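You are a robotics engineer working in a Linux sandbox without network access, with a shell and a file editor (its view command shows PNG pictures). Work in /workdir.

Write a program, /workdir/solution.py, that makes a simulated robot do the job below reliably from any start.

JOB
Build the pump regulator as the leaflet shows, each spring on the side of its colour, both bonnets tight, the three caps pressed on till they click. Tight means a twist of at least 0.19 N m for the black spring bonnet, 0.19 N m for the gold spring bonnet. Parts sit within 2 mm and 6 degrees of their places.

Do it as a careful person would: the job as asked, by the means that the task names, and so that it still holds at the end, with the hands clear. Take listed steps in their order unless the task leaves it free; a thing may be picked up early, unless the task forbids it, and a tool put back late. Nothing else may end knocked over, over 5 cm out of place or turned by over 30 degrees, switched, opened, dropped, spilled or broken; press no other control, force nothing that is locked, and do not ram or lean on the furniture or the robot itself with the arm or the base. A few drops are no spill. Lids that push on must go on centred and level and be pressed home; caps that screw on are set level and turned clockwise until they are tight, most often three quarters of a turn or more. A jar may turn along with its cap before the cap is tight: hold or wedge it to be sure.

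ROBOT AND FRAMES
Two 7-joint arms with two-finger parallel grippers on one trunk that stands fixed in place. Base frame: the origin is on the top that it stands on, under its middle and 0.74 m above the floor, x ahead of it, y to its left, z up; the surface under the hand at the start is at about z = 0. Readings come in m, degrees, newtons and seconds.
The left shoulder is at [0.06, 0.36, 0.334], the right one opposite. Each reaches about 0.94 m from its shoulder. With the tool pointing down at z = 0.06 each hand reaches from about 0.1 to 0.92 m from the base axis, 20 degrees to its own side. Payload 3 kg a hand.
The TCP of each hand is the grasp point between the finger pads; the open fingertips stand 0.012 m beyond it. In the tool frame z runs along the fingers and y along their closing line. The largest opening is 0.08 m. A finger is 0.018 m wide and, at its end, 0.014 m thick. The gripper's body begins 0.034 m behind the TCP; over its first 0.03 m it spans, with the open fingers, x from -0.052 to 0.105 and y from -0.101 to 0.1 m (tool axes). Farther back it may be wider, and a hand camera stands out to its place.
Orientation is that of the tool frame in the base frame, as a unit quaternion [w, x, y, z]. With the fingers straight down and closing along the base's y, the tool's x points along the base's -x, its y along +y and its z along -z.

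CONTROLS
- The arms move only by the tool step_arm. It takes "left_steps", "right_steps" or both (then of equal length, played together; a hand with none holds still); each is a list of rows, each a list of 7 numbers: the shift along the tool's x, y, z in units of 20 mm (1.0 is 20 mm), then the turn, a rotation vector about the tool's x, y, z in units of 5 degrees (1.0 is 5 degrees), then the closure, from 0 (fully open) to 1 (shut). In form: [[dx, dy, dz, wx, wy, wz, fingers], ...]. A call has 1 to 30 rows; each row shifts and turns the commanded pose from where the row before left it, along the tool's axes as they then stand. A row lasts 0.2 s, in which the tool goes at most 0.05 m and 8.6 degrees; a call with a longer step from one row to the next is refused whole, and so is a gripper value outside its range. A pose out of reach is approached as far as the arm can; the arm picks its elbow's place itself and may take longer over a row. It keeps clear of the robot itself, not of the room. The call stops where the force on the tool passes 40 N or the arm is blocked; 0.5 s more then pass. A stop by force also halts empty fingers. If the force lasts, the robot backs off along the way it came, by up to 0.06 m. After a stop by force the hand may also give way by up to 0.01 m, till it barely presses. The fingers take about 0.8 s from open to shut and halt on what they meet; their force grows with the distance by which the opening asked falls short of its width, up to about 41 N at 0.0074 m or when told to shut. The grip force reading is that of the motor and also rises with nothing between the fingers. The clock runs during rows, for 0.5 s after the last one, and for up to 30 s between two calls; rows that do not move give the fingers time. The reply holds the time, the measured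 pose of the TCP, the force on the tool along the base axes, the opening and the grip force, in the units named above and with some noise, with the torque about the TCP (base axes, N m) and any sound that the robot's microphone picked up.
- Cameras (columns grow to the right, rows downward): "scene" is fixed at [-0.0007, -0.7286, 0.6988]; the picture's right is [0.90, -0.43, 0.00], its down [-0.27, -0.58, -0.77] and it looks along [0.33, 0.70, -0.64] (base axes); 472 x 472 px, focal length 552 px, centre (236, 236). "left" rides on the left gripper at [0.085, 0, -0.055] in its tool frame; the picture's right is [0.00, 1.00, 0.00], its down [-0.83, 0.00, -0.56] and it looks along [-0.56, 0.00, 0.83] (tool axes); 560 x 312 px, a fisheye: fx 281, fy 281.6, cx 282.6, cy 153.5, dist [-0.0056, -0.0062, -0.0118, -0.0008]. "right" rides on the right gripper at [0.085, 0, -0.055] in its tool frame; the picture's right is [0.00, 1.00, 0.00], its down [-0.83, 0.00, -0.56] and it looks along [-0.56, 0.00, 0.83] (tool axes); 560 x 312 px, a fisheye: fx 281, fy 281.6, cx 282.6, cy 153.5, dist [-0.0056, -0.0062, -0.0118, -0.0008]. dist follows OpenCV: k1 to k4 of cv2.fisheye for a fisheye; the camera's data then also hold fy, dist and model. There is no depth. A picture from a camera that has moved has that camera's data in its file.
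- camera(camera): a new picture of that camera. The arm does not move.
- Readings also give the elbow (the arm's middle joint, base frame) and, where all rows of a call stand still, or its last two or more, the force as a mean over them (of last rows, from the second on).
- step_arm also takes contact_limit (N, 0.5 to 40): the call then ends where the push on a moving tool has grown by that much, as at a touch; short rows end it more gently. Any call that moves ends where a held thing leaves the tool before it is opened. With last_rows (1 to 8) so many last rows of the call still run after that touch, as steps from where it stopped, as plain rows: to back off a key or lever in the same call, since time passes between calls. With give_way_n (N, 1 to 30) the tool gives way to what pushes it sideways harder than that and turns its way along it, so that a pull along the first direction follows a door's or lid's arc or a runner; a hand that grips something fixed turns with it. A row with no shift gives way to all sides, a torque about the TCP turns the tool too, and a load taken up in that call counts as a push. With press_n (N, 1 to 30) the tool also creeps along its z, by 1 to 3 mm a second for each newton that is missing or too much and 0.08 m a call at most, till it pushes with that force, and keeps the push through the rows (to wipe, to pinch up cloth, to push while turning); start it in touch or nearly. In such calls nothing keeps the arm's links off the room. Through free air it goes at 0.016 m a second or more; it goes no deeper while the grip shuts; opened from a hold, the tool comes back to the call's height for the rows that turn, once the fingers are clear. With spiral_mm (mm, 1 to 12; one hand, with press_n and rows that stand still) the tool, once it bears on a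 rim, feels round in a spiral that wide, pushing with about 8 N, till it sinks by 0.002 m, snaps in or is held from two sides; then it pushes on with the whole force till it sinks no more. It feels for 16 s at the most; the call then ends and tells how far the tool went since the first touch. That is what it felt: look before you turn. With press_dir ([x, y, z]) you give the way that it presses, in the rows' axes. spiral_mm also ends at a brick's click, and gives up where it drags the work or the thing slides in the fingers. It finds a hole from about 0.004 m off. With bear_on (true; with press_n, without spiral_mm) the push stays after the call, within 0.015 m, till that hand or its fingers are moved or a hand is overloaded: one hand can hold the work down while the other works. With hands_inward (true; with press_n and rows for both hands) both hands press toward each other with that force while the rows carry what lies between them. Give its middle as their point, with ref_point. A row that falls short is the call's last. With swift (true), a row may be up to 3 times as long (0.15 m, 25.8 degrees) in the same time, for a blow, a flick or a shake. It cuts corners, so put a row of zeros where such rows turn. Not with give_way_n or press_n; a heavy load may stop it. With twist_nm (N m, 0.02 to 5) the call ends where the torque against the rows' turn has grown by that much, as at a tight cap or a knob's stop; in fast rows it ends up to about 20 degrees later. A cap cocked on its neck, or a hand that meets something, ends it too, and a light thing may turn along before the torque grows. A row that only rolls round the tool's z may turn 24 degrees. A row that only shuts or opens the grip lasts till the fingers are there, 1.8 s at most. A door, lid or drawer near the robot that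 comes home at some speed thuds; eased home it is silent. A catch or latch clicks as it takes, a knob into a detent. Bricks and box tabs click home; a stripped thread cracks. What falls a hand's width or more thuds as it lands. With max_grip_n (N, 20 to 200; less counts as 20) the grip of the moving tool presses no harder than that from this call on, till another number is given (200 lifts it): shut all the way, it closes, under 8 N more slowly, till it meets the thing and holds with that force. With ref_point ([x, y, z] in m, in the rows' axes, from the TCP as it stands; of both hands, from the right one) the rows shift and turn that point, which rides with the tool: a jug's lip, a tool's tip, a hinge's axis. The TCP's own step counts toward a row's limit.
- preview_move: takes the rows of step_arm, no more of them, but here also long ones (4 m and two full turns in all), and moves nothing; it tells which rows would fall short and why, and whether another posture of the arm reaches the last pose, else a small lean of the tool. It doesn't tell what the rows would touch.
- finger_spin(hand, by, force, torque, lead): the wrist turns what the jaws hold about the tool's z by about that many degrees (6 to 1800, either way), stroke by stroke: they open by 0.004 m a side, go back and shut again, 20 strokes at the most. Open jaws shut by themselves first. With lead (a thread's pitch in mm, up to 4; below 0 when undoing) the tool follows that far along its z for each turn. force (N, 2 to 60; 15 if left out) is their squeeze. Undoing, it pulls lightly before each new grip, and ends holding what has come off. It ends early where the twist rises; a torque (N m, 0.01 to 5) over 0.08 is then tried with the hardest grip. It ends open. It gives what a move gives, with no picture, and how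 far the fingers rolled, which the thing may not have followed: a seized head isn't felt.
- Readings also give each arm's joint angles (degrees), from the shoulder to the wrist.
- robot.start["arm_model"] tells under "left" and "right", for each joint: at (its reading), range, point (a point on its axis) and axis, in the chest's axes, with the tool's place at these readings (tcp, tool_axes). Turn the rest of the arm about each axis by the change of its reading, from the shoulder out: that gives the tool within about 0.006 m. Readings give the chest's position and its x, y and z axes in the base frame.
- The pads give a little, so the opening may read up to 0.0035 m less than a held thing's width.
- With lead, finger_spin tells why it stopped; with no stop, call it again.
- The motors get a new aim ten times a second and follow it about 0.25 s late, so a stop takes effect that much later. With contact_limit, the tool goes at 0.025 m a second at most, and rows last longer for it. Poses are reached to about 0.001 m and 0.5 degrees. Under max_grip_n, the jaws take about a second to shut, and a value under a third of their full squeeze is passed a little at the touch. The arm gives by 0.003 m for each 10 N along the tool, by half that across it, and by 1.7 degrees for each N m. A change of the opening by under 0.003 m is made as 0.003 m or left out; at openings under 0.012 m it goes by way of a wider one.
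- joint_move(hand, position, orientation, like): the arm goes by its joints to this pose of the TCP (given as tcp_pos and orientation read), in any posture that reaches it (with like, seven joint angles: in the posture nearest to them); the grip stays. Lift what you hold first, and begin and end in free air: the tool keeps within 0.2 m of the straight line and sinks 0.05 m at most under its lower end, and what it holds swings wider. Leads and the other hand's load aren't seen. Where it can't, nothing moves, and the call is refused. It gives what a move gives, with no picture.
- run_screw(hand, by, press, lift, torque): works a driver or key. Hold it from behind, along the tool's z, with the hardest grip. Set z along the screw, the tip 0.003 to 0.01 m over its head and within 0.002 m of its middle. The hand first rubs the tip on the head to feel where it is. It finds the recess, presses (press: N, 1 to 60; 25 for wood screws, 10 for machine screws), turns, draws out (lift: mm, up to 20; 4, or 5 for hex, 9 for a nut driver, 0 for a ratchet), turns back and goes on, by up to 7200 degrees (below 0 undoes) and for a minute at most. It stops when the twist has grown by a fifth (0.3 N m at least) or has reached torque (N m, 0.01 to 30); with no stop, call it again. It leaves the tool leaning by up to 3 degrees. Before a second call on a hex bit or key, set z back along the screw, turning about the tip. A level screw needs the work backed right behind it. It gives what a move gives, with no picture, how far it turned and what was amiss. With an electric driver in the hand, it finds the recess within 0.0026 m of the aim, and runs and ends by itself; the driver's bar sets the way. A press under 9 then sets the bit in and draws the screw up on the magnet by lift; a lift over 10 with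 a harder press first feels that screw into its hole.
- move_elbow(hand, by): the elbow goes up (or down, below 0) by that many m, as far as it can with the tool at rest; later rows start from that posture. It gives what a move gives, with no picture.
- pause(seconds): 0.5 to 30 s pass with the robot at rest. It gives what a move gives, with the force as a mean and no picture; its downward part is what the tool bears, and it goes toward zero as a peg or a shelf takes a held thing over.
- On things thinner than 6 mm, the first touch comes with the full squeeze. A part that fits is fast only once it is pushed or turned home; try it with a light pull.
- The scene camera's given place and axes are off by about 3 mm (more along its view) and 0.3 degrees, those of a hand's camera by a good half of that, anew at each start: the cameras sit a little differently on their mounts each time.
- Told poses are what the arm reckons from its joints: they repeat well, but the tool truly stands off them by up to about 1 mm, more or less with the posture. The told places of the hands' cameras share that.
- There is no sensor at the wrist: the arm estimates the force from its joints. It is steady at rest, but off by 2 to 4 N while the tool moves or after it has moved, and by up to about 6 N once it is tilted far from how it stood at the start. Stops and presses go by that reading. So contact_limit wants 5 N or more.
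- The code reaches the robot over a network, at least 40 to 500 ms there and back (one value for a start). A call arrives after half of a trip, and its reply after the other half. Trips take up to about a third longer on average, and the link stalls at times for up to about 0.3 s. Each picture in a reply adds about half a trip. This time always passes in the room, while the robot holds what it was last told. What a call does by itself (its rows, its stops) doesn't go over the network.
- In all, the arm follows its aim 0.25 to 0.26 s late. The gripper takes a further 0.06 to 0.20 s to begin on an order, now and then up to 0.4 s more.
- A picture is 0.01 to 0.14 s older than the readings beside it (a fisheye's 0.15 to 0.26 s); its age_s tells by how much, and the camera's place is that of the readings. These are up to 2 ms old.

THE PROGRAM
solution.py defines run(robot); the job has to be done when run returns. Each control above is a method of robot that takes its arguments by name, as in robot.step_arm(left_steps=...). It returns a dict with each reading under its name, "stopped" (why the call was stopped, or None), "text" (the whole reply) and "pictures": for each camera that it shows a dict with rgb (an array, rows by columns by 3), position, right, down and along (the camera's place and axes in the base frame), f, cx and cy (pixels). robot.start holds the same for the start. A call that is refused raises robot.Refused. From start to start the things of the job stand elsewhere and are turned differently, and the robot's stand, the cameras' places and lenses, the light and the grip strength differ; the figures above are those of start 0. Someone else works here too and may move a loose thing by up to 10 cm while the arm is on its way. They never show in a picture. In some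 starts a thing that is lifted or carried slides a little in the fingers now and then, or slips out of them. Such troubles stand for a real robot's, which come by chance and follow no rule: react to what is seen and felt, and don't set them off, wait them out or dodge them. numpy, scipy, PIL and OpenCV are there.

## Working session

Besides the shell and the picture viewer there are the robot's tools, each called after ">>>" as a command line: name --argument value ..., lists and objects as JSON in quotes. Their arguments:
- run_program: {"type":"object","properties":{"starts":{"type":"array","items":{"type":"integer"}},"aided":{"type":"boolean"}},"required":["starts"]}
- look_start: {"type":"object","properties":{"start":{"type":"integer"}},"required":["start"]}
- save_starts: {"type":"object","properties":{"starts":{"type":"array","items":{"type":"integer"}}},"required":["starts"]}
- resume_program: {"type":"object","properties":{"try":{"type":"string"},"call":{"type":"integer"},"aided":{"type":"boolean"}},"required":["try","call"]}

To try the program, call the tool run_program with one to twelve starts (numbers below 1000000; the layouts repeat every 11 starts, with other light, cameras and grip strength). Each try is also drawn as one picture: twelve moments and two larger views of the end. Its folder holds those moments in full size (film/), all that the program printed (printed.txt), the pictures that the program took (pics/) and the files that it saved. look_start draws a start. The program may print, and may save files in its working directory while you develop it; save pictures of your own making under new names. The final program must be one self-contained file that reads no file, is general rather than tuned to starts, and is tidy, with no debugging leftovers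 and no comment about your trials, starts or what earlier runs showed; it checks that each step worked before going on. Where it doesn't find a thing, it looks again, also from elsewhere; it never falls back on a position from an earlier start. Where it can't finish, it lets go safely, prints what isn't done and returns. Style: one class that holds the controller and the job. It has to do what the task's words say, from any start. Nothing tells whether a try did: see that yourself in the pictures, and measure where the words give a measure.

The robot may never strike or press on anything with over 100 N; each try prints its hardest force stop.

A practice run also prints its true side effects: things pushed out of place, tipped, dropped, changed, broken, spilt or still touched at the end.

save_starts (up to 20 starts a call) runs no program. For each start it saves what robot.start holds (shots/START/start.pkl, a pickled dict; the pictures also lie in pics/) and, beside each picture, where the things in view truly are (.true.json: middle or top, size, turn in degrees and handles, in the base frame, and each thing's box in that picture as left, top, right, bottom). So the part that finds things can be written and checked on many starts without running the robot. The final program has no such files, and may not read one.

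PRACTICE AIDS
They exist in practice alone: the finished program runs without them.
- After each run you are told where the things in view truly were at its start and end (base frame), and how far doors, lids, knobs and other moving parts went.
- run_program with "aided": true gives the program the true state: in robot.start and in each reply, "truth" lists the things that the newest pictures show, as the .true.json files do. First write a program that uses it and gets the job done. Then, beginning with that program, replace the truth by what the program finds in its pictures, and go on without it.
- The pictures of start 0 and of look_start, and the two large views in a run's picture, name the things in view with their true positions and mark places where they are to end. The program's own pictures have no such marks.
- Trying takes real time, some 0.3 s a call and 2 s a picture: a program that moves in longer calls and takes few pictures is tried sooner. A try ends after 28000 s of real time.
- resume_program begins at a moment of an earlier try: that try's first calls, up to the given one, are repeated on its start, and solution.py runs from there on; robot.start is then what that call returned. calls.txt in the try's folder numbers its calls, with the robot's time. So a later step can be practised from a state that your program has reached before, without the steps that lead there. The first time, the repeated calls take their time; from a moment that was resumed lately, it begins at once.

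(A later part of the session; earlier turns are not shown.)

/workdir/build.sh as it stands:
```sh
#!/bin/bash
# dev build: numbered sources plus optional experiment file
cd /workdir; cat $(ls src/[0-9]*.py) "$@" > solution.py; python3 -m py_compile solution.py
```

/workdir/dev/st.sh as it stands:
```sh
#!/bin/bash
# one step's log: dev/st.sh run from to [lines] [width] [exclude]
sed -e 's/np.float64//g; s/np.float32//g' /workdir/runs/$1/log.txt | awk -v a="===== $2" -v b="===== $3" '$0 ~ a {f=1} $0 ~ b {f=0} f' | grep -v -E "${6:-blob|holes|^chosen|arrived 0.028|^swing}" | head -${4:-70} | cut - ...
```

>>> resume_program --try "034_start67" --call 613

```text
start 67: the program ran to its end; ended at 1094 s after 11 calls; force stops 1, the hardest at 54 N; side effects: none; picture: runs/037_start67/film.png
truly, at the start (base frame, m): pressure spool middle [0.254, -0.275, 0.033], turned -102.0 degrees; spring seat middle [0.089, 0.244, 0.008], turned 95.0 degrees; red regulator spring middle [0.09, -0.102, 0.018], turned -136.0 degrees; spring guide middle [0.137, -0.095, 0.011], turned -70.0 degrees; flow spool middle [0.385, -0.065, 0.027], turned 112.0 degrees; spring seat middle [0.371, -0.368, 0.008], turned 28.0 degrees; green regulator spring middle [0.311, 0.34, 0.018], turned -76.0 degrees; spring guide middle [0.249, -0.165, 0.011], turned -31.0 degrees; damping jet middle [0.222, -0.125, 0.009], turned -103.0 degrees; black spring bonnet middle [0.485, -0.312, 0.017], turned -33.0 degrees; red tamper cap middle [0.093, 0.165, 0.009], turned 47.0 degrees; gold spring bonnet middle [0.245, -0.017, 0.019], turned 78.0 degrees; green tamper cap middle [0.102, -0.209, 0.009], turned 111.0 degrees; jet cap middle [0.165, 0.067, 0.012], turned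 -22.0 degrees; regulator leaflet middle [0.534, -0.001, 0.133], turned -92.0 degrees; left spool carrier middle [0.243, -0.324, 0.009], turned -102.0 degrees
truly, at the end (base frame, m): green regulator spring middle [0.319, -0.118, 0.105], turned -77.0 degrees; spring guide middle [0.319, -0.118, 0.122], turned 148.0 degrees; black spring bonnet middle [0.32, -0.022, 0.109], turned 73.0 degrees; red tamper cap middle [0.093, 0.165, 0.009], turned 47.0 degrees; gold spring bonnet middle [0.172, -0.105, 0.02], turned 18.0 degrees; green tamper cap middle [0.102, -0.209, 0.009], turned 111.0 degrees; jet cap middle [0.32, -0.07, 0.071], turned 168.0 degrees; valve coil middle [0.364, -0.96, 0.022], turned -90.0 degrees
[0.4396 0.4399 0.3603] ture of t
   preview 10 left hand would fall short: row 1, 2, 3, 4, 5, 6, 7, 8 (row 1: the arm would meet the other arm; short by 0.042 m and 0.0 degrees;
   preview 10 left hand would fall short: row 1, 2, 3, 4, 5, 6, 7, 8 (row 1: the arm would meet the other arm; short by 0.042 m and 0.0 degrees;
   preview 10 left hand would fall short: row 1, 2, 3, 4, 5, 6, 7, 8 (row 1: the arm would meet the other arm; short by 0.042 m and 0.0 degrees;
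   preview 10 left hand would fall short: row 1, 2, 3, 4, 5, 6, 7, 8 (row 1: the arm would meet the other arm; short by 0.042 m and 0.0 degrees;
   preview 10 left hand would fall short: row 1, 2, 3, 4, 5, 6, 7, 8, 9 (row 1: the arm would meet the other arm; short by 0.042 m and 0.0 degre
   sidestep [ 0.1718 -0.1175  0.0799] left hand out of reach, approached as far as the arm can
swing left [-11.6, -29.5, -0.2, 143.7, -0.1, 65.8, -12.0] None 1094.2
```

```bash
cd /workdir && ./build.sh
```

```text
(no output)
```

>>> run_program --starts '[66,67,71,72,73,74,75,76,77,78,79,80]' --aided true

```text
start 66: the program ran to its end; ended at 1317 s after 640 calls; force stops 1, the hardest at 40 N; side effects: none; picture: runs/038_start66/film.png
truly, at the start (base frame, m): pressure spool middle [0.358, -0.251, 0.033], turned -116.0 degrees; spring seat middle [0.068, -0.114, 0.008], turned -164.0 degrees; red regulator spring middle [0.407, -0.116, 0.018], turned -119.0 degrees; spring guide middle [0.38, -0.009, 0.011], turned 116.0 degrees; flow spool middle [0.124, 0.191, 0.027], turned -9.0 degrees; spring seat middle [0.384, -0.433, 0.008], turned -42.0 degrees; green regulator spring middle [0.345, 0.261, 0.018], turned -58.0 degrees; spring guide middle [0.511, 0.268, 0.011], turned -91.0 degrees; damping jet middle [0.087, -0.01, 0.009], turned 144.0 degrees; black spring bonnet middle [0.281, -0.265, 0.018], turned -162.0 degrees; red tamper cap middle [0.283, 0.082, 0.009], turned 28.0 degrees; gold spring bonnet middle [0.208, 0.021, 0.019], turned 168.0 degrees; green tamper cap middle [0.257, -0.073, 0.009], turned -119.0 degrees; jet cap middle [0.304, 0.132, 0.012], turned 30.0 degrees; left spool carrier middle [0.336, -0.296, 0.009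], turned -116.0 degrees; regulator leaflet middle [0.578, -0.131, 0.133], turned -92.0 degrees
truly, at the end (base frame, m): black spring bonnet middle [0.32, -0.022, 0.109], turned -16.0 degrees; red tamper cap middle [0.32, -0.022, 0.148], turned -122.0 degrees; gold spring bonnet middle [0.32, -0.118, 0.109], turned -100.0 degrees; green tamper cap middle [0.32, -0.118, 0.148], turned 60.0 degrees; jet cap middle [0.32, -0.07, 0.071], turned 10.0 degrees; valve coil middle [0.363, -0.96, 0.022], turned -90.0 degrees

start 67: the program ran to its end; ended at 1215 s after 604 calls; force stops 0; side effects: none; picture: runs/038_start67/film.png
truly, at the start (base frame, m): pressure spool middle [0.254, -0.275, 0.033], turned -102.0 degrees; spring seat middle [0.089, 0.244, 0.008], turned 95.0 degrees; red regulator spring middle [0.09, -0.102, 0.018], turned -136.0 degrees; spring guide middle [0.137, -0.095, 0.011], turned -70.0 degrees; flow spool middle [0.385, -0.065, 0.027], turned 112.0 degrees; spring seat middle [0.371, -0.368, 0.008], turned 28.0 degrees; green regulator spring middle [0.311, 0.34, 0.018], turned -76.0 degrees; spring guide middle [0.249, -0.165, 0.011], turned -31.0 degrees; damping jet middle [0.222, -0.125, 0.009], turned -103.0 degrees; black spring bonnet middle [0.485, -0.312, 0.017], turned -33.0 degrees; red tamper cap middle [0.093, 0.165, 0.009], turned 47.0 degrees; gold spring bonnet middle [0.245, -0.017, 0.019], turned 78.0 degrees; green tamper cap middle [0.102, -0.209, 0.009], turned 111.0 degrees; jet cap middle [0.165, 0.067, 0.012], turned -22.0 degrees; regulator leaflet middle [0.534, -0.001, 0.133], turned -92.0 degrees; left spool carrier middle [0.243, -0.324, 0.009], turned -102.0 degrees
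truly, at the end (base frame, m): black spring bonnet middle [0.32, -0.022, 0.109], turned 78.0 degrees; red tamper cap middle [0.32, -0.022, 0.148], turned -54.0 degrees; gold spring bonnet middle [0.32, -0.118, 0.109], turned 90.0 degrees; green tamper cap middle [0.32, -0.118, 0.148], turned -159.0 degrees; jet cap middle [0.32, -0.07, 0.071], turned 169.0 degrees; valve coil middle [0.364, -0.96, 0.022], turned -90.0 degrees

start 71: the program ran to its end; ended at 1724 s after 966 calls; force stops 0; side effects: none; picture: runs/038_start71/film.png
truly, at the start (base frame, m): pressure spool middle [0.098, -0.094, 0.033], turned -92.0 degrees; spring seat middle [0.212, 0.038, 0.008], turned 122.0 degrees; red regulator spring middle [0.208, 0.094, 0.018], turned -122.0 degrees; spring guide middle [0.246, -0.24, 0.011], turned -9.0 degrees; flow spool middle [0.434, 0.412, 0.027], turned -11.0 degrees; spring seat middle [0.02, -0.116, 0.008], turned -58.0 degrees; green regulator spring middle [0.052, 0.199, 0.018], turned 143.0 degrees; spring guide middle [0.129, 0.032, 0.011], turned 46.0 degrees; damping jet middle [0.068, 0.116, 0.009], turned 5.0 degrees; black spring bonnet middle [0.446, -0.382, 0.017], turned 49.0 degrees; red tamper cap middle [0.377, 0.358, 0.009], turned -30.0 degrees; gold spring bonnet middle [0.363, 0.21, 0.019], turned -112.0 degrees; green tamper cap middle [0.319, -0.093, 0.009], turned -54.0 degrees; jet cap middle [0.389, 0.004, 0.012], turned -16.0 degrees; regulator leaflet middle [0.568, 0.018, 0.133], turned -89.0 degrees
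truly, at the end (base frame, m): black spring bonnet middle [0.32, 0.078, 0.109], turned -21.0 degrees; red tamper cap middle [0.32, 0.078, 0.148], turned -11.0 degrees; gold spring bonnet middle [0.32, -0.018, 0.109], turned -139.0 degrees; green tamper cap middle [0.32, -0.018, 0.148], turned 96.0 degrees; jet cap middle [0.32, 0.03, 0.071], turned -6.0 degrees; valve coil middle [0.364, -0.86, 0.022], turned -90.0 degrees; valve coil middle [0.364, -0.935, 0.022], turned -90.0 degrees

start 72: the program ran to its end; ended at 1332 s after 691 calls; force stops 0; side effects: none; picture: runs/038_start72/film.png
truly, at the start (base frame, m): pressure spool middle [0.245, -0.032, 0.033], turned -94.0 degrees; spring seat middle [0.245, 0.04, 0.008], turned 128.0 degrees; red regulator spring middle [0.473, -0.225, 0.018], turned -39.0 degrees; spring guide middle [0.296, -0.159, 0.011], turned -157.0 degrees; flow spool middle [0.222, 0.106, 0.027], turned -44.0 degrees; spring seat middle [0.186, -0.046, 0.008], turned -168.0 degrees; green regulator spring middle [0.426, 0.322, 0.018], turned 107.0 degrees; spring guide middle [0.291, 0.502, 0.011], turned -124.0 degrees; damping jet middle [0.241, 0.15, 0.009], turned 180.0 degrees; black spring bonnet middle [0.338, -0.091, 0.017], turned 161.0 degrees; red tamper cap middle [0.407, 0.48, 0.009], turned -161.0 degrees; gold spring bonnet middle [0.4, 0.098, 0.019], turned 67.0 degrees; green tamper cap middle [0.106, 0.007, 0.009], turned 166.0 degrees; jet cap middle [0.206, -0.247, 0.012], turned 58.0 degrees; regulator leaflet middle [0.571, 0.184, 0.133], turned -91.0 degrees; left spool carrier middle [0.241, -0.081, 0.009], turned -94.0 degrees
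truly, at the end (base frame, m): black spring bonnet middle [0.32, 0.178, 0.109], turned 129.0 degrees; red tamper cap middle [0.32, 0.178, 0.148], turned 177.0 degrees; gold spring bonnet middle [0.32, 0.082, 0.109], turned -59.0 degrees; green tamper cap middle [0.32, 0.082, 0.148], turned 99.0 degrees; jet cap middle [0.32, 0.13, 0.071], turned -163.0 degrees; valve coil middle [0.364, -0.835, 0.022], turned -90.0 degrees; valve coil middle [0.364, -0.76, 0.022], turned -90.0 degrees; valve coil middle [0.364, -0.91, 0.022], turned -90.0 degrees

start 73: the program ran to its end; ended at 1063 s after 753 calls; force stops 0; side effects: none; picture: runs/038_start73/film.png
truly, at the start (base frame, m): pressure spool middle [0.209, -0.016, 0.033], turned -86.0 degrees; spring seat middle [0.419, 0.396, 0.008], turned -8.0 degrees; red regulator spring middle [0.428, 0.022, 0.018], turned 9.0 degrees; spring guide middle [0.312, -0.173, 0.011], turned 123.0 degrees; flow spool middle [0.383, 0.267, 0.027], turned 20.0 degrees; spring seat middle [0.242, 0.085, 0.008], turned -138.0 degrees; green regulator spring middle [0.261, 0.174, 0.018], turned 70.0 degrees; spring guide middle [0.183, 0.05, 0.011], turned -18.0 degrees; damping jet middle [0.315, 0.008, 0.009], turned 29.0 degrees; black spring bonnet middle [0.133, -0.067, 0.017], turned 66.0 degrees; red tamper cap middle [0.401, 0.345, 0.009], turned 13.0 degrees; gold spring bonnet middle [0.087, 0.155, 0.019], turned 158.0 degrees; green tamper cap middle [0.411, 0.154, 0.009], turned 113.0 degrees; regulator leaflet middle [0.574, 0.056, 0.133], turned -88.0 degrees; right spool carrier middle [0.23, 0.37, 0.009], turned -90.0 degrees; left spool carrier middle [0.213, -0.066, 0.009], turned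 -86.0 degrees
truly, at the end (base frame, m): spring seat middle [0.313, -0.108, 0.009], turned -29.0 degrees; red regulator spring middle [0.428, 0.022, 0.018], turned 9.0 degrees; spring guide middle [0.312, -0.173, 0.011], turned 123.0 degrees; flow spool middle [0.32, 0.082, 0.062], turned 10.0 degrees; spring seat middle [0.32, 0.178, 0.086], turned 82.0 degrees; green regulator spring middle [0.261, 0.174, 0.018], turned 70.0 degrees; spring guide middle [0.183, 0.05, 0.011], turned -18.0 degrees; black spring bonnet middle [0.133, -0.067, 0.017], turned 66.0 degrees; red tamper cap middle [0.401, 0.345, 0.009], turned 13.0 degrees; gold spring bonnet middle [0.087, 0.155, 0.019], turned 158.0 degrees; green tamper cap middle [0.411, 0.154, 0.009], turned 113.0 degrees; jet cap middle [0.32, 0.13, 0.071], turned -124.0 degrees; valve coil middle [0.363, -0.835, 0.022], turned -90.0 degrees; valve coil middle [0.363, -0.76, 0.022], turned -90.0 degrees; valve coil middle [0.363, -0.91, 0.022], turned -90.0 degrees
Not done (the spring seat could not be fitted: the part has to be set down first): spring seat, red regulator spring, green regulator spring, spring guide, spring guide, black spring bonnet, gold spring bonnet, red tamper cap, green tamper cap

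start 74: the program ran to its end; ended at 1219 s after 574 calls; force stops 0; side effects: none; picture: runs/038_start74/film.png
truly, at the start (base frame, m): pressure spool middle [0.225, -0.211, 0.033], turned -83.0 degrees; spring seat middle [0.376, 0.257, 0.008], turned 117.0 degrees; red regulator spring middle [0.345, -0.161, 0.018], turned 70.0 degrees; spring guide middle [0.357, -0.355, 0.011], turned 172.0 degrees; flow spool middle [0.316, 0.276, 0.027], turned -5.0 degrees; spring seat middle [0.399, 0.053, 0.008], turned 66.0 degrees; green regulator spring middle [0.335, 0.159, 0.018], turned 35.0 degrees; spring guide middle [0.168, 0.147, 0.011], turned 124.0 degrees; damping jet middle [0.209, 0.107, 0.009], turned -105.0 degrees; black spring bonnet middle [0.399, 0.134, 0.017], turned -104.0 degrees; red tamper cap middle [0.229, 0.147, 0.009], turned -116.0 degrees; gold spring bonnet middle [0.237, 0.007, 0.019], turned -105.0 degrees; green tamper cap middle [0.376, -0.245, 0.009], turned -94.0 degrees; jet cap middle [0.171, -0.02, 0.012], turned 14.0 degrees; regulator leaflet middle [0.567, 0.135, 0.133], turned -94.0 degrees; left spool carrier middle [0.231, -0.261, 0.009], turned -83.0 degrees
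truly, at the end (base frame, m): black spring bonnet middle [0.32, 0.078, 0.109], turned 137.0 degrees; red tamper cap middle [0.32, 0.078, 0.148], turned -118.0 degrees; gold spring bonnet middle [0.32, -0.018, 0.109], turned 14.0 degrees; green tamper cap middle [0.32, -0.018, 0.148], turned -95.0 degrees; jet cap middle [0.32, 0.03, 0.071], turned -146.0 degrees; valve coil middle [0.364, -0.86, 0.022], turned -90.0 degrees; valve coil middle [0.364, -0.935, 0.022], turned -90.0 degrees

start 75: the program ran to its end; ended at 1451 s after 638 calls; force stops 0; side effects: none; picture: runs/038_start75/film.png
truly, at the start (base frame, m): pressure spool middle [0.173, -0.227, 0.033], turned -76.0 degrees; red regulator spring middle [0.159, -0.062, 0.018], turned -148.0 degrees; spring guide middle [0.13, -0.151, 0.011], turned 72.0 degrees; flow spool middle [0.379, 0.071, 0.027], turned 73.0 degrees; spring seat middle [0.277, -0.261, 0.008], turned 24.0 degrees; green regulator spring middle [0.252, 0.025, 0.018], turned 27.0 degrees; spring guide middle [0.309, 0.058, 0.011], turned -119.0 degrees; damping jet middle [0.379, -0.05, 0.009], turned -115.0 degrees; black spring bonnet middle [0.452, -0.343, 0.017], turned 59.0 degrees; red tamper cap middle [0.161, 0.177, 0.009], turned 148.0 degrees; gold spring bonnet middle [0.425, 0.233, 0.019], turned 97.0 degrees; green tamper cap middle [0.113, -0.081, 0.009], turned 158.0 degrees; jet cap middle [0.421, 0.029, 0.012], turned -164.0 degrees; regulator leaflet middle [0.574, -0.039, 0.133], turned -88.0 degrees
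truly, at the end (base frame, m): black spring bonnet middle [0.32, -0.022, 0.109], turned 31.0 degrees; red tamper cap middle [0.32, -0.022, 0.148], turned 15.0 degrees; gold spring bonnet middle [0.32, -0.118, 0.109], turned 78.0 degrees; green tamper cap middle [0.32, -0.118, 0.148], turned -1.0 degrees; jet cap middle [0.32, -0.07, 0.071], turned -153.0 degrees; valve coil middle [0.363, -0.96, 0.022], turned -90.0 degrees

start 76: the program ran to its end; ended at 1170 s after 603 calls; force stops 0; side effects: none; picture: runs/038_start76/film.png
truly, at the start (base frame, m): red regulator spring middle [0.335, -0.071, 0.018], turned -73.0 degrees; flow spool middle [0.296, 0.329, 0.027], turned 151.0 degrees; spring seat middle [0.345, -0.357, 0.008], turned 9.0 degrees; green regulator spring middle [0.279, 0.476, 0.018], turned -141.0 degrees; spring guide middle [0.38, 0.091, 0.011], turned 5.0 degrees; black spring bonnet middle [0.39, -0.034, 0.017], turned -83.0 degrees; red tamper cap middle [0.11, 0.207, 0.009], turned -79.0 degrees; gold spring bonnet middle [0.358, 0.425, 0.019], turned 152.0 degrees; green tamper cap middle [0.375, -0.163, 0.009], turned 2.0 degrees; jet cap middle [0.394, 0.222, 0.012], turned -16.0 degrees; regulator leaflet middle [0.577, 0.132, 0.133], turned -91.0 degrees; right spool carrier middle [0.23, 0.32, 0.009], turned -90.0 degrees
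truly, at the end (base frame, m): black spring bonnet middle [0.32, 0.128, 0.109], turned 93.0 degrees; red tamper cap middle [0.32, 0.128, 0.148], turned -179.0 degrees; gold spring bonnet middle [0.32, 0.032, 0.109], turned -153.0 degrees; green tamper cap middle [0.32, 0.032, 0.148], turned 2.0 degrees; jet cap middle [0.32, 0.08, 0.071], turned -15.0 degrees; valve coil middle [0.364, -0.81, 0.022], turned -90.0 degrees; valve coil middle [0.364, -0.885, 0.022], turned -90.0 degrees; valve coil middle [0.364, -0.96, 0.022], turned -90.0 degrees

start 77: the program ran to its end; ended at 1366 s after 619 calls; force stops 0; side effects: none; picture: runs/038_start77/film.png
truly, at the start (base frame, m): pressure spool middle [0.358, -0.251, 0.033], turned -116.0 degrees; red regulator spring middle [0.407, -0.116, 0.018], turned -119.0 degrees; spring guide middle [0.38, -0.009, 0.011], turned 116.0 degrees; flow spool middle [0.124, 0.191, 0.027], turned -9.0 degrees; spring seat middle [0.384, -0.433, 0.008], turned -42.0 degrees; green regulator spring middle [0.345, 0.261, 0.018], turned -58.0 degrees; spring guide middle [0.511, 0.268, 0.011], turned -91.0 degrees; black spring bonnet middle [0.281, -0.265, 0.018], turned -162.0 degrees; red tamper cap middle [0.283, 0.082, 0.009], turned 28.0 degrees; gold spring bonnet middle [0.208, 0.021, 0.019], turned 168.0 degrees; green tamper cap middle [0.257, -0.073, 0.009], turned -119.0 degrees; jet cap middle [0.304, 0.132, 0.012], turned 30.0 degrees; regulator leaflet middle [0.578, -0.131, 0.133], turned -92.0 degrees; left spool carrier middle [0.336, -0.295, 0.009], turned -116.0 degrees
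truly, at the end (base frame, m): black spring bonnet middle [0.32, -0.022, 0.109], turned -14.0 degrees; red tamper cap middle [0.32, -0.022, 0.148], turned 67.0 degrees; gold spring bonnet middle [0.32, -0.118, 0.109], turned -33.0 degrees; green tamper cap middle [0.32, -0.118, 0.148], turned 60.0 degrees; jet cap middle [0.32, -0.07, 0.071], turned 11.0 degrees; valve coil middle [0.364, -0.96, 0.022], turned -90.0 degrees

start 78: the program ran to its end; ended at 1226 s after 597 calls; force stops 1, the hardest at 40 N; side effects: none; picture: runs/038_start78/film.png
truly, at the start (base frame, m): pressure spool middle [0.254, -0.275, 0.033], turned -102.0 degrees; spring seat middle [0.089, 0.244, 0.008], turned 95.0 degrees; red regulator spring middle [0.09, -0.102, 0.018], turned -136.0 degrees; spring guide middle [0.137, -0.095, 0.011], turned -70.0 degrees; flow spool middle [0.385, -0.065, 0.027], turned 112.0 degrees; spring seat middle [0.371, -0.368, 0.008], turned 28.0 degrees; green regulator spring middle [0.311, 0.34, 0.018], turned -76.0 degrees; spring guide middle [0.249, -0.165, 0.011], turned -31.0 degrees; damping jet middle [0.222, -0.125, 0.009], turned -103.0 degrees; black spring bonnet middle [0.485, -0.312, 0.017], turned -33.0 degrees; red tamper cap middle [0.093, 0.165, 0.009], turned 47.0 degrees; gold spring bonnet middle [0.245, -0.017, 0.019], turned 78.0 degrees; green tamper cap middle [0.102, -0.209, 0.009], turned 111.0 degrees; jet cap middle [0.165, 0.067, 0.012], turned -22.0 degrees; regulator leaflet middle [0.534, -0.001, 0.133], turned -92.0 degrees; left spool carrier middle [0.243, -0.324, 0.009], turned -102.0 degrees
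truly, at the end (base frame, m): black spring bonnet middle [0.32, -0.022, 0.109], turned 106.0 degrees; red tamper cap middle [0.32, -0.022, 0.148], turned -53.0 degrees; gold spring bonnet middle [0.32, -0.118, 0.109], turned -11.0 degrees; green tamper cap middle [0.32, -0.118, 0.148], turned -159.0 degrees; jet cap middle [0.32, -0.07, 0.071], turned -91.0 degrees; valve coil middle [0.364, -0.96, 0.022], turned -90.0 degrees

start 79: the program ran to its end; ended at 1505 s after 832 calls; force stops 0; side effects: none; picture: runs/038_start79/film.png
truly, at the start (base frame, m): pressure spool middle [0.23, -0.06, 0.033], turned -90.0 degrees; spring seat middle [0.088, 0.141, 0.008], turned 130.0 degrees; red regulator spring middle [0.285, -0.187, 0.018], turned -39.0 degrees; spring guide middle [0.424, -0.199, 0.011], turned 77.0 degrees; flow spool middle [0.084, 0.208, 0.027], turned -162.0 degrees; spring seat middle [0.205, 0.194, 0.008], turned -112.0 degrees; green regulator spring middle [0.198, 0.535, 0.018], turned 116.0 degrees; spring guide middle [0.382, 0.195, 0.011], turned 126.0 degrees; damping jet middle [0.263, 0.042, 0.009], turned 145.0 degrees; black spring bonnet middle [0.328, -0.052, 0.017], turned -137.0 degrees; red tamper cap middle [0.023, 0.205, 0.009], turned 101.0 degrees; gold spring bonnet middle [0.411, 0.423, 0.019], turned -17.0 degrees; green tamper cap middle [0.256, 0.193, 0.009], turned 107.0 degrees; jet cap middle [0.133, 0.244, 0.012], turned -94.0 degrees; regulator leaflet middle [0.564, 0.136, 0.133], turned -92.0 degrees; right spool carrier middle [0.23, 0.37, 0.009], turned -90.0 degrees
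truly, at the end (base frame, m): black spring bonnet middle [0.32, 0.178, 0.109], turned 178.0 degrees; red tamper cap middle [0.32, 0.178, 0.148], turned 11.0 degrees; gold spring bonnet middle [0.32, 0.082, 0.109], turned 133.0 degrees; green tamper cap middle [0.32, 0.082, 0.148], turned 57.0 degrees; jet cap middle [0.32, 0.13, 0.071], turned -64.0 degrees; valve coil middle [0.363, -0.835, 0.022], turned -90.0 degrees; valve coil middle [0.363, -0.76, 0.022], turned -90.0 degrees; valve coil middle [0.363, -0.91, 0.022], turned -90.0 degrees

start 80: the program ran to its end; ended at 1463 s after 617 calls; force stops 0; side effects: none; picture: runs/038_start80/film.png
truly, at the start (base frame, m): pressure spool middle [0.259, -0.068, 0.033], turned -85.0 degrees; spring seat middle [0.228, 0.122, 0.008], turned -83.0 degrees; red regulator spring middle [0.41, -0.045, 0.018], turned 111.0 degrees; spring guide middle [0.323, -0.289, 0.011], turned 54.0 degrees; flow spool middle [0.296, 0.258, 0.027], turned 115.0 degrees; spring seat middle [0.202, -0.202, 0.008], turned -116.0 degrees; green regulator spring middle [0.176, 0.069, 0.018], turned -104.0 degrees; spring guide middle [0.478, 0.278, 0.011], turned 43.0 degrees; damping jet middle [0.155, 0.019, 0.009], turned -60.0 degrees; black spring bonnet middle [0.401, -0.235, 0.017], turned -135.0 degrees; red tamper cap middle [0.368, 0.312, 0.009], turned 65.0 degrees; gold spring bonnet middle [0.094, 0.179, 0.019], turned -101.0 degrees; green tamper cap middle [0.195, -0.09, 0.009], turned 111.0 degrees; jet cap middle [0.118, 0.008, 0.012], turned 10.0 degrees; regulator leaflet middle [0.56, 0.029, 0.133], turned -91.0 degrees; left spool carrier middle [0.263, -0.118, 0.009], turned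 -85.0 degrees
truly, at the end (base frame, m): black spring bonnet middle [0.32, 0.178, 0.109], turned 93.0 degrees; red tamper cap middle [0.32, 0.178, 0.148], turned 46.0 degrees; gold spring bonnet middle [0.32, 0.082, 0.109], turned 26.0 degrees; green tamper cap middle [0.32, 0.082, 0.148], turned -49.0 degrees; jet cap middle [0.32, 0.13, 0.071], turned 150.0 degrees; valve coil middle [0.364, -0.835, 0.022], turned -90.0 degrees; valve coil middle [0.364, -0.76, 0.022], turned -90.0 degrees; valve coil middle [0.364, -0.91, 0.022], turned -90.0 degrees
```

```bash
cd /workdir; python3 dev/sum.py 038 | grep -v "^   low" | cut -c1-300
```

```text
## 038_start66 L0 end 1316.9 cal [0.77, 0.78] press ['23', '23', '23'] spin [1481, 1682] pecks {}
    black spring bonnet 1 : set-3.1, FORCE spin 40, the bonnet is not tight yet
    gold spring bonnet -1 : set1.9, lies a little otherwise, set1.1
    red tamper cap 1 : slid -1.9
## 038_start67 L1 end 1214.9 cal [0.77, 0.76] press ['16', '16', '16'] spin [1397, 1395] pecks {}
    gold spring bonnet -1 : set-0.4, something has been moved, LR, set0.2
## 038_start71 L5 end 1724.3 cal [0.77, 0.77] press ['16', '30', '16'] spin [1393, 1396] pecks {}
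    damping jet 0 : something has been moved, LR, set-0.0, LOST, has slipped out, LR, LOST, has slipped out, LR, set0.4, something has been moved, LR, LOST, has slipped out, LR, set-0.2, lies a little otherwise, set0.7
    spring guide -1 : set-0.2, LOST, has slipped out, LR, set0.3, lies a little otherwise, set0.7
    black spring bonnet 1 : set-0.2, LOST, has slipped out, LR
    gold spring bonnet -1 : lies a little otherwise, set0.7
## 038_start72 L6 end 1332.4 cal [0.74, 0.75] press ['23', '23'] spin [1395, 1391] pecks {}
    spring guide 1 : set-0.0, something has been moved, LR
    gold spring bonnet -1 : set-0.1, set20.6
## 038_start73 L7 end 1063.4 cal [0.76, 0.74] press ['16'] spin [] pecks {}
    damping jet 0 : something has been moved, LR
    spring seat 1 : LOST, has slipped out, LR, set-0.2
    spring seat -1 : set-0.8, lies a little otherwise, set-0.0, set-0.0, set0.2, set-0.1, set-0.0, set-0.3, set0.1, set-0.5, set-0.0, set0.1, set-0.6, set-0.1, set0.2, lies a little otherwise, set0.3, set-0.2, set-0.1, set-0.0, set0.2, lies a little otherwise, set-0.2, set-0.6
    PRINTED: Not done (the spring seat could not be fitted: the part has to be set down first): spring seat, red regulator spring, green regulator spring, spring guide, spring guide, black spring bonnet, gold spring bonnet, red tamper cap, green tamper cap
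## 038_start74 L8 end 1218.8 cal [0.76, 0.76] press ['16', '23', '23'] spin [1396, 1396] pecks {}
    gold spring bonnet -1 : set-0.0, lies a little otherwise, set0.5
## 038_start75 L9 end 1450.9 cal [0.75, 0.77] press ['16', '16', '23'] spin [1397, 1402] pecks {}
    spring guide -1 : TOUCH, the grasp missed, LR, set0.2
## 038_start76 L10 end 1170.2 cal [0.73, 0.74] press ['23', '16', '16'] spin [1622, 1631] pecks {}
    black spring bonnet 1 : set-0.5, lies a little otherwise, set0.7
## 038_start77 L0 end 1365.6 cal [0.74, 0.74] press ['23', '16', '16'] spin [1462, 1395] pecks {'red regulator spring 1': 2}
    gold spring bonnet -1 : set0.2, lies a little otherwise, set-0.6
## 038_start78 L1 end 1225.8 cal [0.76, 0.77] press ['23', '16', '23'] spin [1396, 1395] pecks {}
    gold spring bonnet -1 : set-0.5, lies a little otherwise, set-0.4, FORCE peck 40
## 038_start79 L2 end 1504.7 cal [0.75, 0.74] press ['23', '23'] spin [1395, 1391] pecks {}
    jet cap 0 : something has been moved, LR, LOST, has slipped out, LR, set3.0, lies a little otherwise
    green tamper cap -1 : LOST, has slipped out, LR, SURVEY, set0.2
## 038_start80 L3 end 1463.1 cal [0.74, 0.76] press ['16', '16', '23'] spin [1495, 1621] pecks {}
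    spring seat 1 : lies a little otherwise
    black spring bonnet 1 : TRAVEL miss 0.0279 stopped in row 30 (left hand): the arm was blocked; the co, the hand did not get there, set1.2
    gold spring bonnet -1 : set0.1, lies a little otherwise, set-2.8
```

```bash
cd /workdir && dev/st.sh 038_start73 "spring seat -1" "zzz" 44 190 "blob|holes|^chosen|arrived|^swing|\[pic|^travel|elbow|preview|truth (spring g|red|green|gold|black|flow|press)"
```

```text
===== spring seat -1 511.4
  try 16.7 right [0.4066 0.0475 0.0195] [130   0   0] 0.037000000000000005 ((0.016), (0.0), 40)
   confirm spring seat fit 0.98 seen 0.85 edges 0.69 [-0.5  0.6  0. ]
         truth spring seat inverted [0.406  0.0481 0.0075] err [ 0.   1.1 -0.5] tilt 180 age 0
   flip 0.69 0.65
   confirm spring seat fit 1.0 seen 0.67 edges 0.6 [-0.1  0.   0. ]
         truth spring seat inverted [0.4059 0.0481 0.0075] err [-0.1  1.1 -0.5] tilt 180 age 0
   flip 0.6 0.5
   shut [0.406  0.0483 0.0194] F [-0.3 -0.8  1.5] T [0.41, -0.05, -0.09] w 0.02 24.8 None t 524.1
  try 6.2 right [ 0.3232 -0.1003  0.0168] [ 30. -52.   0.] 0.036000000000000004 ((0.016), (0.0), 46)
   set down -0.8 [ 0.3244 -0.1     0.016 ] F [ 1.5 -0.6  1.4] T [0.31, 0.04, -0.22] w 0.02 24.9 stopped in row 10 (right hand): the force on the tool changed by as much as was asked; the com
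  try 16.9 left [ 0.3162 -0.1048  0.014 ] [-60.   0.   0.] 0.028999999999999998 ((0.016), (0.5), 39)
   confirm spring seat fit 0.95 seen 0.97 edges 0.74 [-0.4 -3.1  0. ]
         truth spring seat lying [ 0.3158 -0.1079  0.0095] err [-0.2 -0.9  0.5] tilt 133 age 0
UPSET the part lies a little otherwise
  try 16.4 left [ 0.3158 -0.1079  0.014 ] [-68.   0.   0.] 0.028999999999999998 ((0.016), (0.0), 40)
   confirm spring seat fit 0.98 seen 0.98 edges 0.74 [-0.2  0.1  0. ]
         truth spring seat lying [ 0.3157 -0.1078  0.0095] err [-0.3 -0.8  0.5] tilt 133 age 0
   confirm spring seat fit 0.98 seen 0.98 edges 0.66 [ 0.3 -0.3  0. ]
         truth spring seat lying [ 0.3159 -0.1081  0.0095] err [-0.1 -1.1  0.5] tilt 133 age 0
   shut [ 0.3165 -0.1077  0.0139] F [-0.1 -0.1 -0.1] T [0.08, 0.08, 0.2] w 0.02 25.4 None t 571.4
  try 4.3 left [ 0.3155 -0.1055  0.0139] [210.   0.   0.] 0.036000000000000004 ((0.016), (0.0), 39)
   set down -0.0 [ 0.3153 -0.1052  0.0139] F [0.9 0.  0.6] T [0.06, 0.09, 0.12] w 0.02 25.1 stopped in row 9 (left hand): the force on the tool changed by as much as was asked; the commanded
  try 16.4 left [ 0.3148 -0.1047  0.014 ] [210.   0.   0.] 0.028999999999999998 ((0.016), (0.0), 39)
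   confirm spring seat fit 0.98 seen 0.98 edges 0.75 [-0.6  1.4  0. ]
         truth spring seat lying [ 0.3142 -0.1034  0.0095] err [-0.8 -0.4  0.5] tilt 133 age 0
   confirm spring seat fit 0.98 seen 0.98 edges 0.65 [-0.3 -0.3  0. ]
         truth spring seat lying [ 0.3139 -0.1036  0.0095] err [-1.1 -0.6  0.5] tilt 133 age 0
   shut [ 0.3145 -0.1036  0.0139] F [ 0.2 -0.5  0. ] T [0.21, 0.11, 0.25] w 0.0203 24.7 None t 597.5
  try 4.3 left [ 0.3154 -0.1051  0.0139] [210.  -3.   0.] 0.036000000000000004 ((0.016), (0.0), 39)
   set down -0.0 [ 0.3159 -0.1052  0.0139] F [1.3 0.4 0.1] T [-0.1, 0.14, 0.07] w 0.02 25.0 stopped in row 9 (left hand): the force on the tool changed by as much as was asked; the commanded
  try 16.4 left [ 0.3155 -0.1051  0.014 ] [207.   0.   0.] 0.028999999999999998 ((0.016), (0.0), 39)
   confirm spring seat fit 0.98 seen 0.98 edges 0.74 [-0.8  1.7  0. ]
         truth spring seat lying [ 0.3147 -0.1034  0.0095] err [-0.3 -0.4  0.5] tilt 133 age 0
   confirm spring seat fit 0.98 seen 0.98 edges 0.67 [-0.3 -0.3  0. ]
         truth spring seat lying [ 0.3144 -0.1037  0.0095] err [-0.6 -0.7  0.5] tilt 133 age 0
   shut [ 0.3148 -0.104   0.0145] F [ 0.9 -0.4 -0.1] T [0.12, 0.17, 0.15] w 0.02 24.6 None t 621.6
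  try 4.3 left [ 0.3154 -0.1053  0.0145] [210.   0.   0.] 0.036000000000000004 ((0.016), (0.0), 39)
   set down 0.2 [ 0.3158 -0.1054  0.0147] F [-0.6 -0.4 -0.3] T [0.07, 0.13, 0.2] w 0.02 25.1 stopped in row 9 (left hand): the force on the tool changed by as much as was asked; the commande
  try 16.4 left [ 0.3154 -0.1051  0.014 ] [210.   0.   0.] 0.028999999999999998 ((0.016), (0.0), 39)
   confirm spring seat fit 0.98 seen 0.98 edges 0.75 [-0.6  1.5  0. ]
         truth spring seat lying [ 0.3148 -0.1036  0.0095] err [-1.2 -0.6  0.5] tilt 133 age 0
   confirm spring seat fit 0.98 seen 0.98 edges 0.68 [-0.2 -0.3  0. ]
         truth spring seat lying [ 0.3146 -0.1038  0.0095] err [-1.4 -0.8  0.5] tilt 133 age 0
```

```bash
cd /workdir && ls && wc -l src/*.py && cat src/00_head.py
```

```text
__pycache__
build.sh
dev
pics
runs
shots
solution.py
src
src_v1
src_v2
start0
    90 src/00_head.py
   661 src/10_core.py
   205 src/20_see.py
   275 src/30_find.py
   543 src/40_job.py
    35 src/99_dev.py
    15 src/exp1.py
    33 src/exp2.py
    24 src/exp3.py
    22 src/exp4.py
    23 src/exp5.py
    51 src/exp6.py
     8 src/exp7.py
    10 src/exp8.py
   162 src/proto.py
  2157 total
"""Builds the pump regulator with a two-armed robot."""
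from collections import namedtuple
from itertools import product

import cv2
import numpy as np
from scipy.spatial.transform import Rotation

MM = 0.001
UP = np.array([0.0, 0.0, 1.0])
ORIGIN = dict(centre=np.zeros(3), yaw=0.0)
SIDE = {'left': 1, 'right': -1}

# A part is a turned shape; its rings are (from, to, radius) along the axis, in mm from the foot. 'grip' is the height
# of the grasp point over the foot, 'width' what the jaws then hold, 'lies' the slopes in degrees at which it can lie.
Part = namedtuple('Part', 'colour rings grip width lies')
PARTS = {
    'damping jet': Part('brass', [(0, 18, 6.5)], 21, 13, [0]),
    'jet cap': Part('yellow', [(0, 8, 6.5), (8, 11, 12), (11, 23, 9)], 24.5, 18, [39, -15]),
    'pressure spool': Part('grey', [(0, 43, 6), (43, 53, 4)], 46, 12, [0]),
    'flow spool': Part('grey', [(0, 43, 7.5), (43, 53, 4)], 46, 15, [0]),
    'spring seat': Part('brass', [(0, 9, 10.5), (9, 15, 6.3)], 14, 21, [0, -35]),
    'red regulator spring': Part('red', [(0, 36, 10)], 30, 20, [0]),
    'green regulator spring': Part('green', [(0, 36, 10)], 30, 20, [0]),
    'spring guide': Part('grey', [(0, 12, 6.3), (12, 21, 10.5)], 25, 21, [21]),
    'black spring bonnet': Part('grey', [(0, 47, 16.5), (47, 73, 17.5), (73, 84, 6)], 64, 35, [1]),
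    'gold spring bonnet': Part('brass', [(0, 47, 18.5), (47, 73, 19.5), (73, 84, 8)], 64, 39, [1]),
    'red tamper cap': Part('red', [(0, 18, 10.5)], 17, 21, [0]),
    'green tamper cap': Part('green', [(0, 18, 12.5)], 17, 25, [0]),
}

# The leaflet's steps: the part, its port (1 red, 0 middle, -1 green), how it is fitted, and four heights of its foot
# in mm: where it meets what it goes into, where it is surely in, how low the hand may bring it, and where it ends.
Step = namedtuple('Step', 'kind side fitting rim inside low rest')
STEPS = [Step('damping jet', 0, 'sunk', 68, 63.5, 60, 39),
         Step('jet cap', 0, 'snapped', 68, 65, 56, 59),
         Step('pressure spool', 1, 'sunk', 78, 51, 47, 35),
         Step('flow spool', -1, 'sunk', 78, 51, 47, 35),
         Step('spring seat', 1, 'laid', 88, 82.5, 75, 78),
         Step('spring seat', -1, 'laid', 88, 82.5, 75, 78),
         Step('red regulator spring', 1, 'laid', 93, 90.2, 84, 87),
         Step('green regulator spring', -1, 'laid', 93, 90.2, 84, 87),
         Step('spring guide', 1, 'laid', 123, 116.5, 108, 111),
         Step('spring guide', -1, 'laid', 123, 116.5, 108, 111),
         Step('black spring bonnet', 1, 'screwed', 132, 81, 70, 67),
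         Step('gold spring bonnet', -1, 'screwed', 132, 81, 70, 67),
         Step('red tamper cap', 1, 'snapped', 151, 144.5, 136, 139),
         Step('green tamper cap', -1, 'snapped', 151, 144.5, 136, 139)]
# How far, in mm, the parts that have to be made fast stand over their places before that.
STANDOFF = {'snapped': 2, 'screwed': 6}
# Where, in mm along the tool's x and y, a part is tried in its opening: with a feeling spiral, or by touch alone.
WIDE_AIMS = [(0, 0), (2, 0), (-2, 0)]
FINE_AIMS = [(0, 0), (-1.3, 0), (1.3, 0), (0, 0), (0, 1.2), (0, -1.2), (-2.6, 0), (2.6, 0),
             (-1.5, 1.2), (-1.5, -1.2), (1.5, 1.2), (1.5, -1.2)]
# The twist, in N m, to which the bonnets are run down; their pitch in mm; the least turn, in degrees, that seats one.
TWIST, PITCH, LEAST_TURN = 0.3, 1.5, 900

# Stations of the left hand (x, y, z, yaw); the right one mirrors them. It looks at the bench from those of SURVEY.
READY, PARKED = (0.44, 0.44, 0.36, 0), (0.15, 0.83, 0.38, 45)
SURVEY = [(0.39, 0.42, 0.27, 0), (0.33, 0.24, 0.21, 70), (0.36, 0.12, 0.27, 0), (0.27, 0.13, 0.21, -90),
          (0.27, 0.13, 0.21, -160), (0.34, 0.12, 0.27, -175), (0.4, 0.42, 0.27, -175), (0.38, 0.4, 0.21, -90)]
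# Where each hand looks at the body from: the port, the height and the yaw.
CLOSE_UPS = [(0, 0.135, -175), (0, 0.135, -90), (1, 0.15, 0), (-1, 0.15, 0)]

# The hand as prisms, in mm in the tool frame: half the width along y, and the outline in x and z.
HAND = [(103, [(-21, -34), (21, -34), (32, -95), (32, -112), (-32, -112), (-32, -95)]),
        (19, [(-28, -43), (-53, -43), (-53, -83), (-28, -83)]),
        (8, [(28, -86), (76, -65), (80, -74), (30, -97)]),
        (18, [(95, -48), (110, -70), (90, -84), (75, -62)]),
        (46, [(-46, -112), (46, -112), (46, -200), (-46, -200)])]
# The tilts of the tool, in degrees, that are weighed for taking a part, and for one that is held.
GRASP_TILTS = (0, 10, -10, 18, -18, 26, -26, 33, -33, 39, -41, -50, -56, -62)
TILTS = np.arange(-80, 80.1, 0.25)
# The place of a hand's camera in the tool frame.
EYE = np.array([0.085, 0.0, -0.055])

# The part of the bench that is searched, in x and y.
BENCH = ((-0.04, 0.66), (-0.55, 0.64))
# The height map of the bench: its corner, its cell and its size in cells.
MAP_CORNER, MAP_CELL, MAP_SHAPE = np.array([-0.25, -0.95]), 0.002, (600, 950)
MARGINS = (0.002, 0.004, 0.007, 0.011, 0.016)


# Colours as (red - green, green - blue) over brightness, in a picture balanced on the bench's own colour.
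COLOURS = {'grey': (-0.075, -0.245), 'brass': (0.17, 0.34), 'yellow': (0.01, 0.72), 'red': (1.1, -0.13),
           'green': (-0.87, 0.43), 'blue': (-0.32, -0.93)}
# From how strong a tint on a pixel counts as showing a colour; blue is told from grey by its strength.
FAINTEST = {'grey': 0.078, 'brass': 0.19, 'yellow': 0.22, 'red': 0.22, 'green': 0.22}
# Fisheye pictures are redrawn as those of a pinhole camera with this size and focal length.
VIEW_SIZE, VIEW_FOCUS = np.array([800, 400]), 300.0
```

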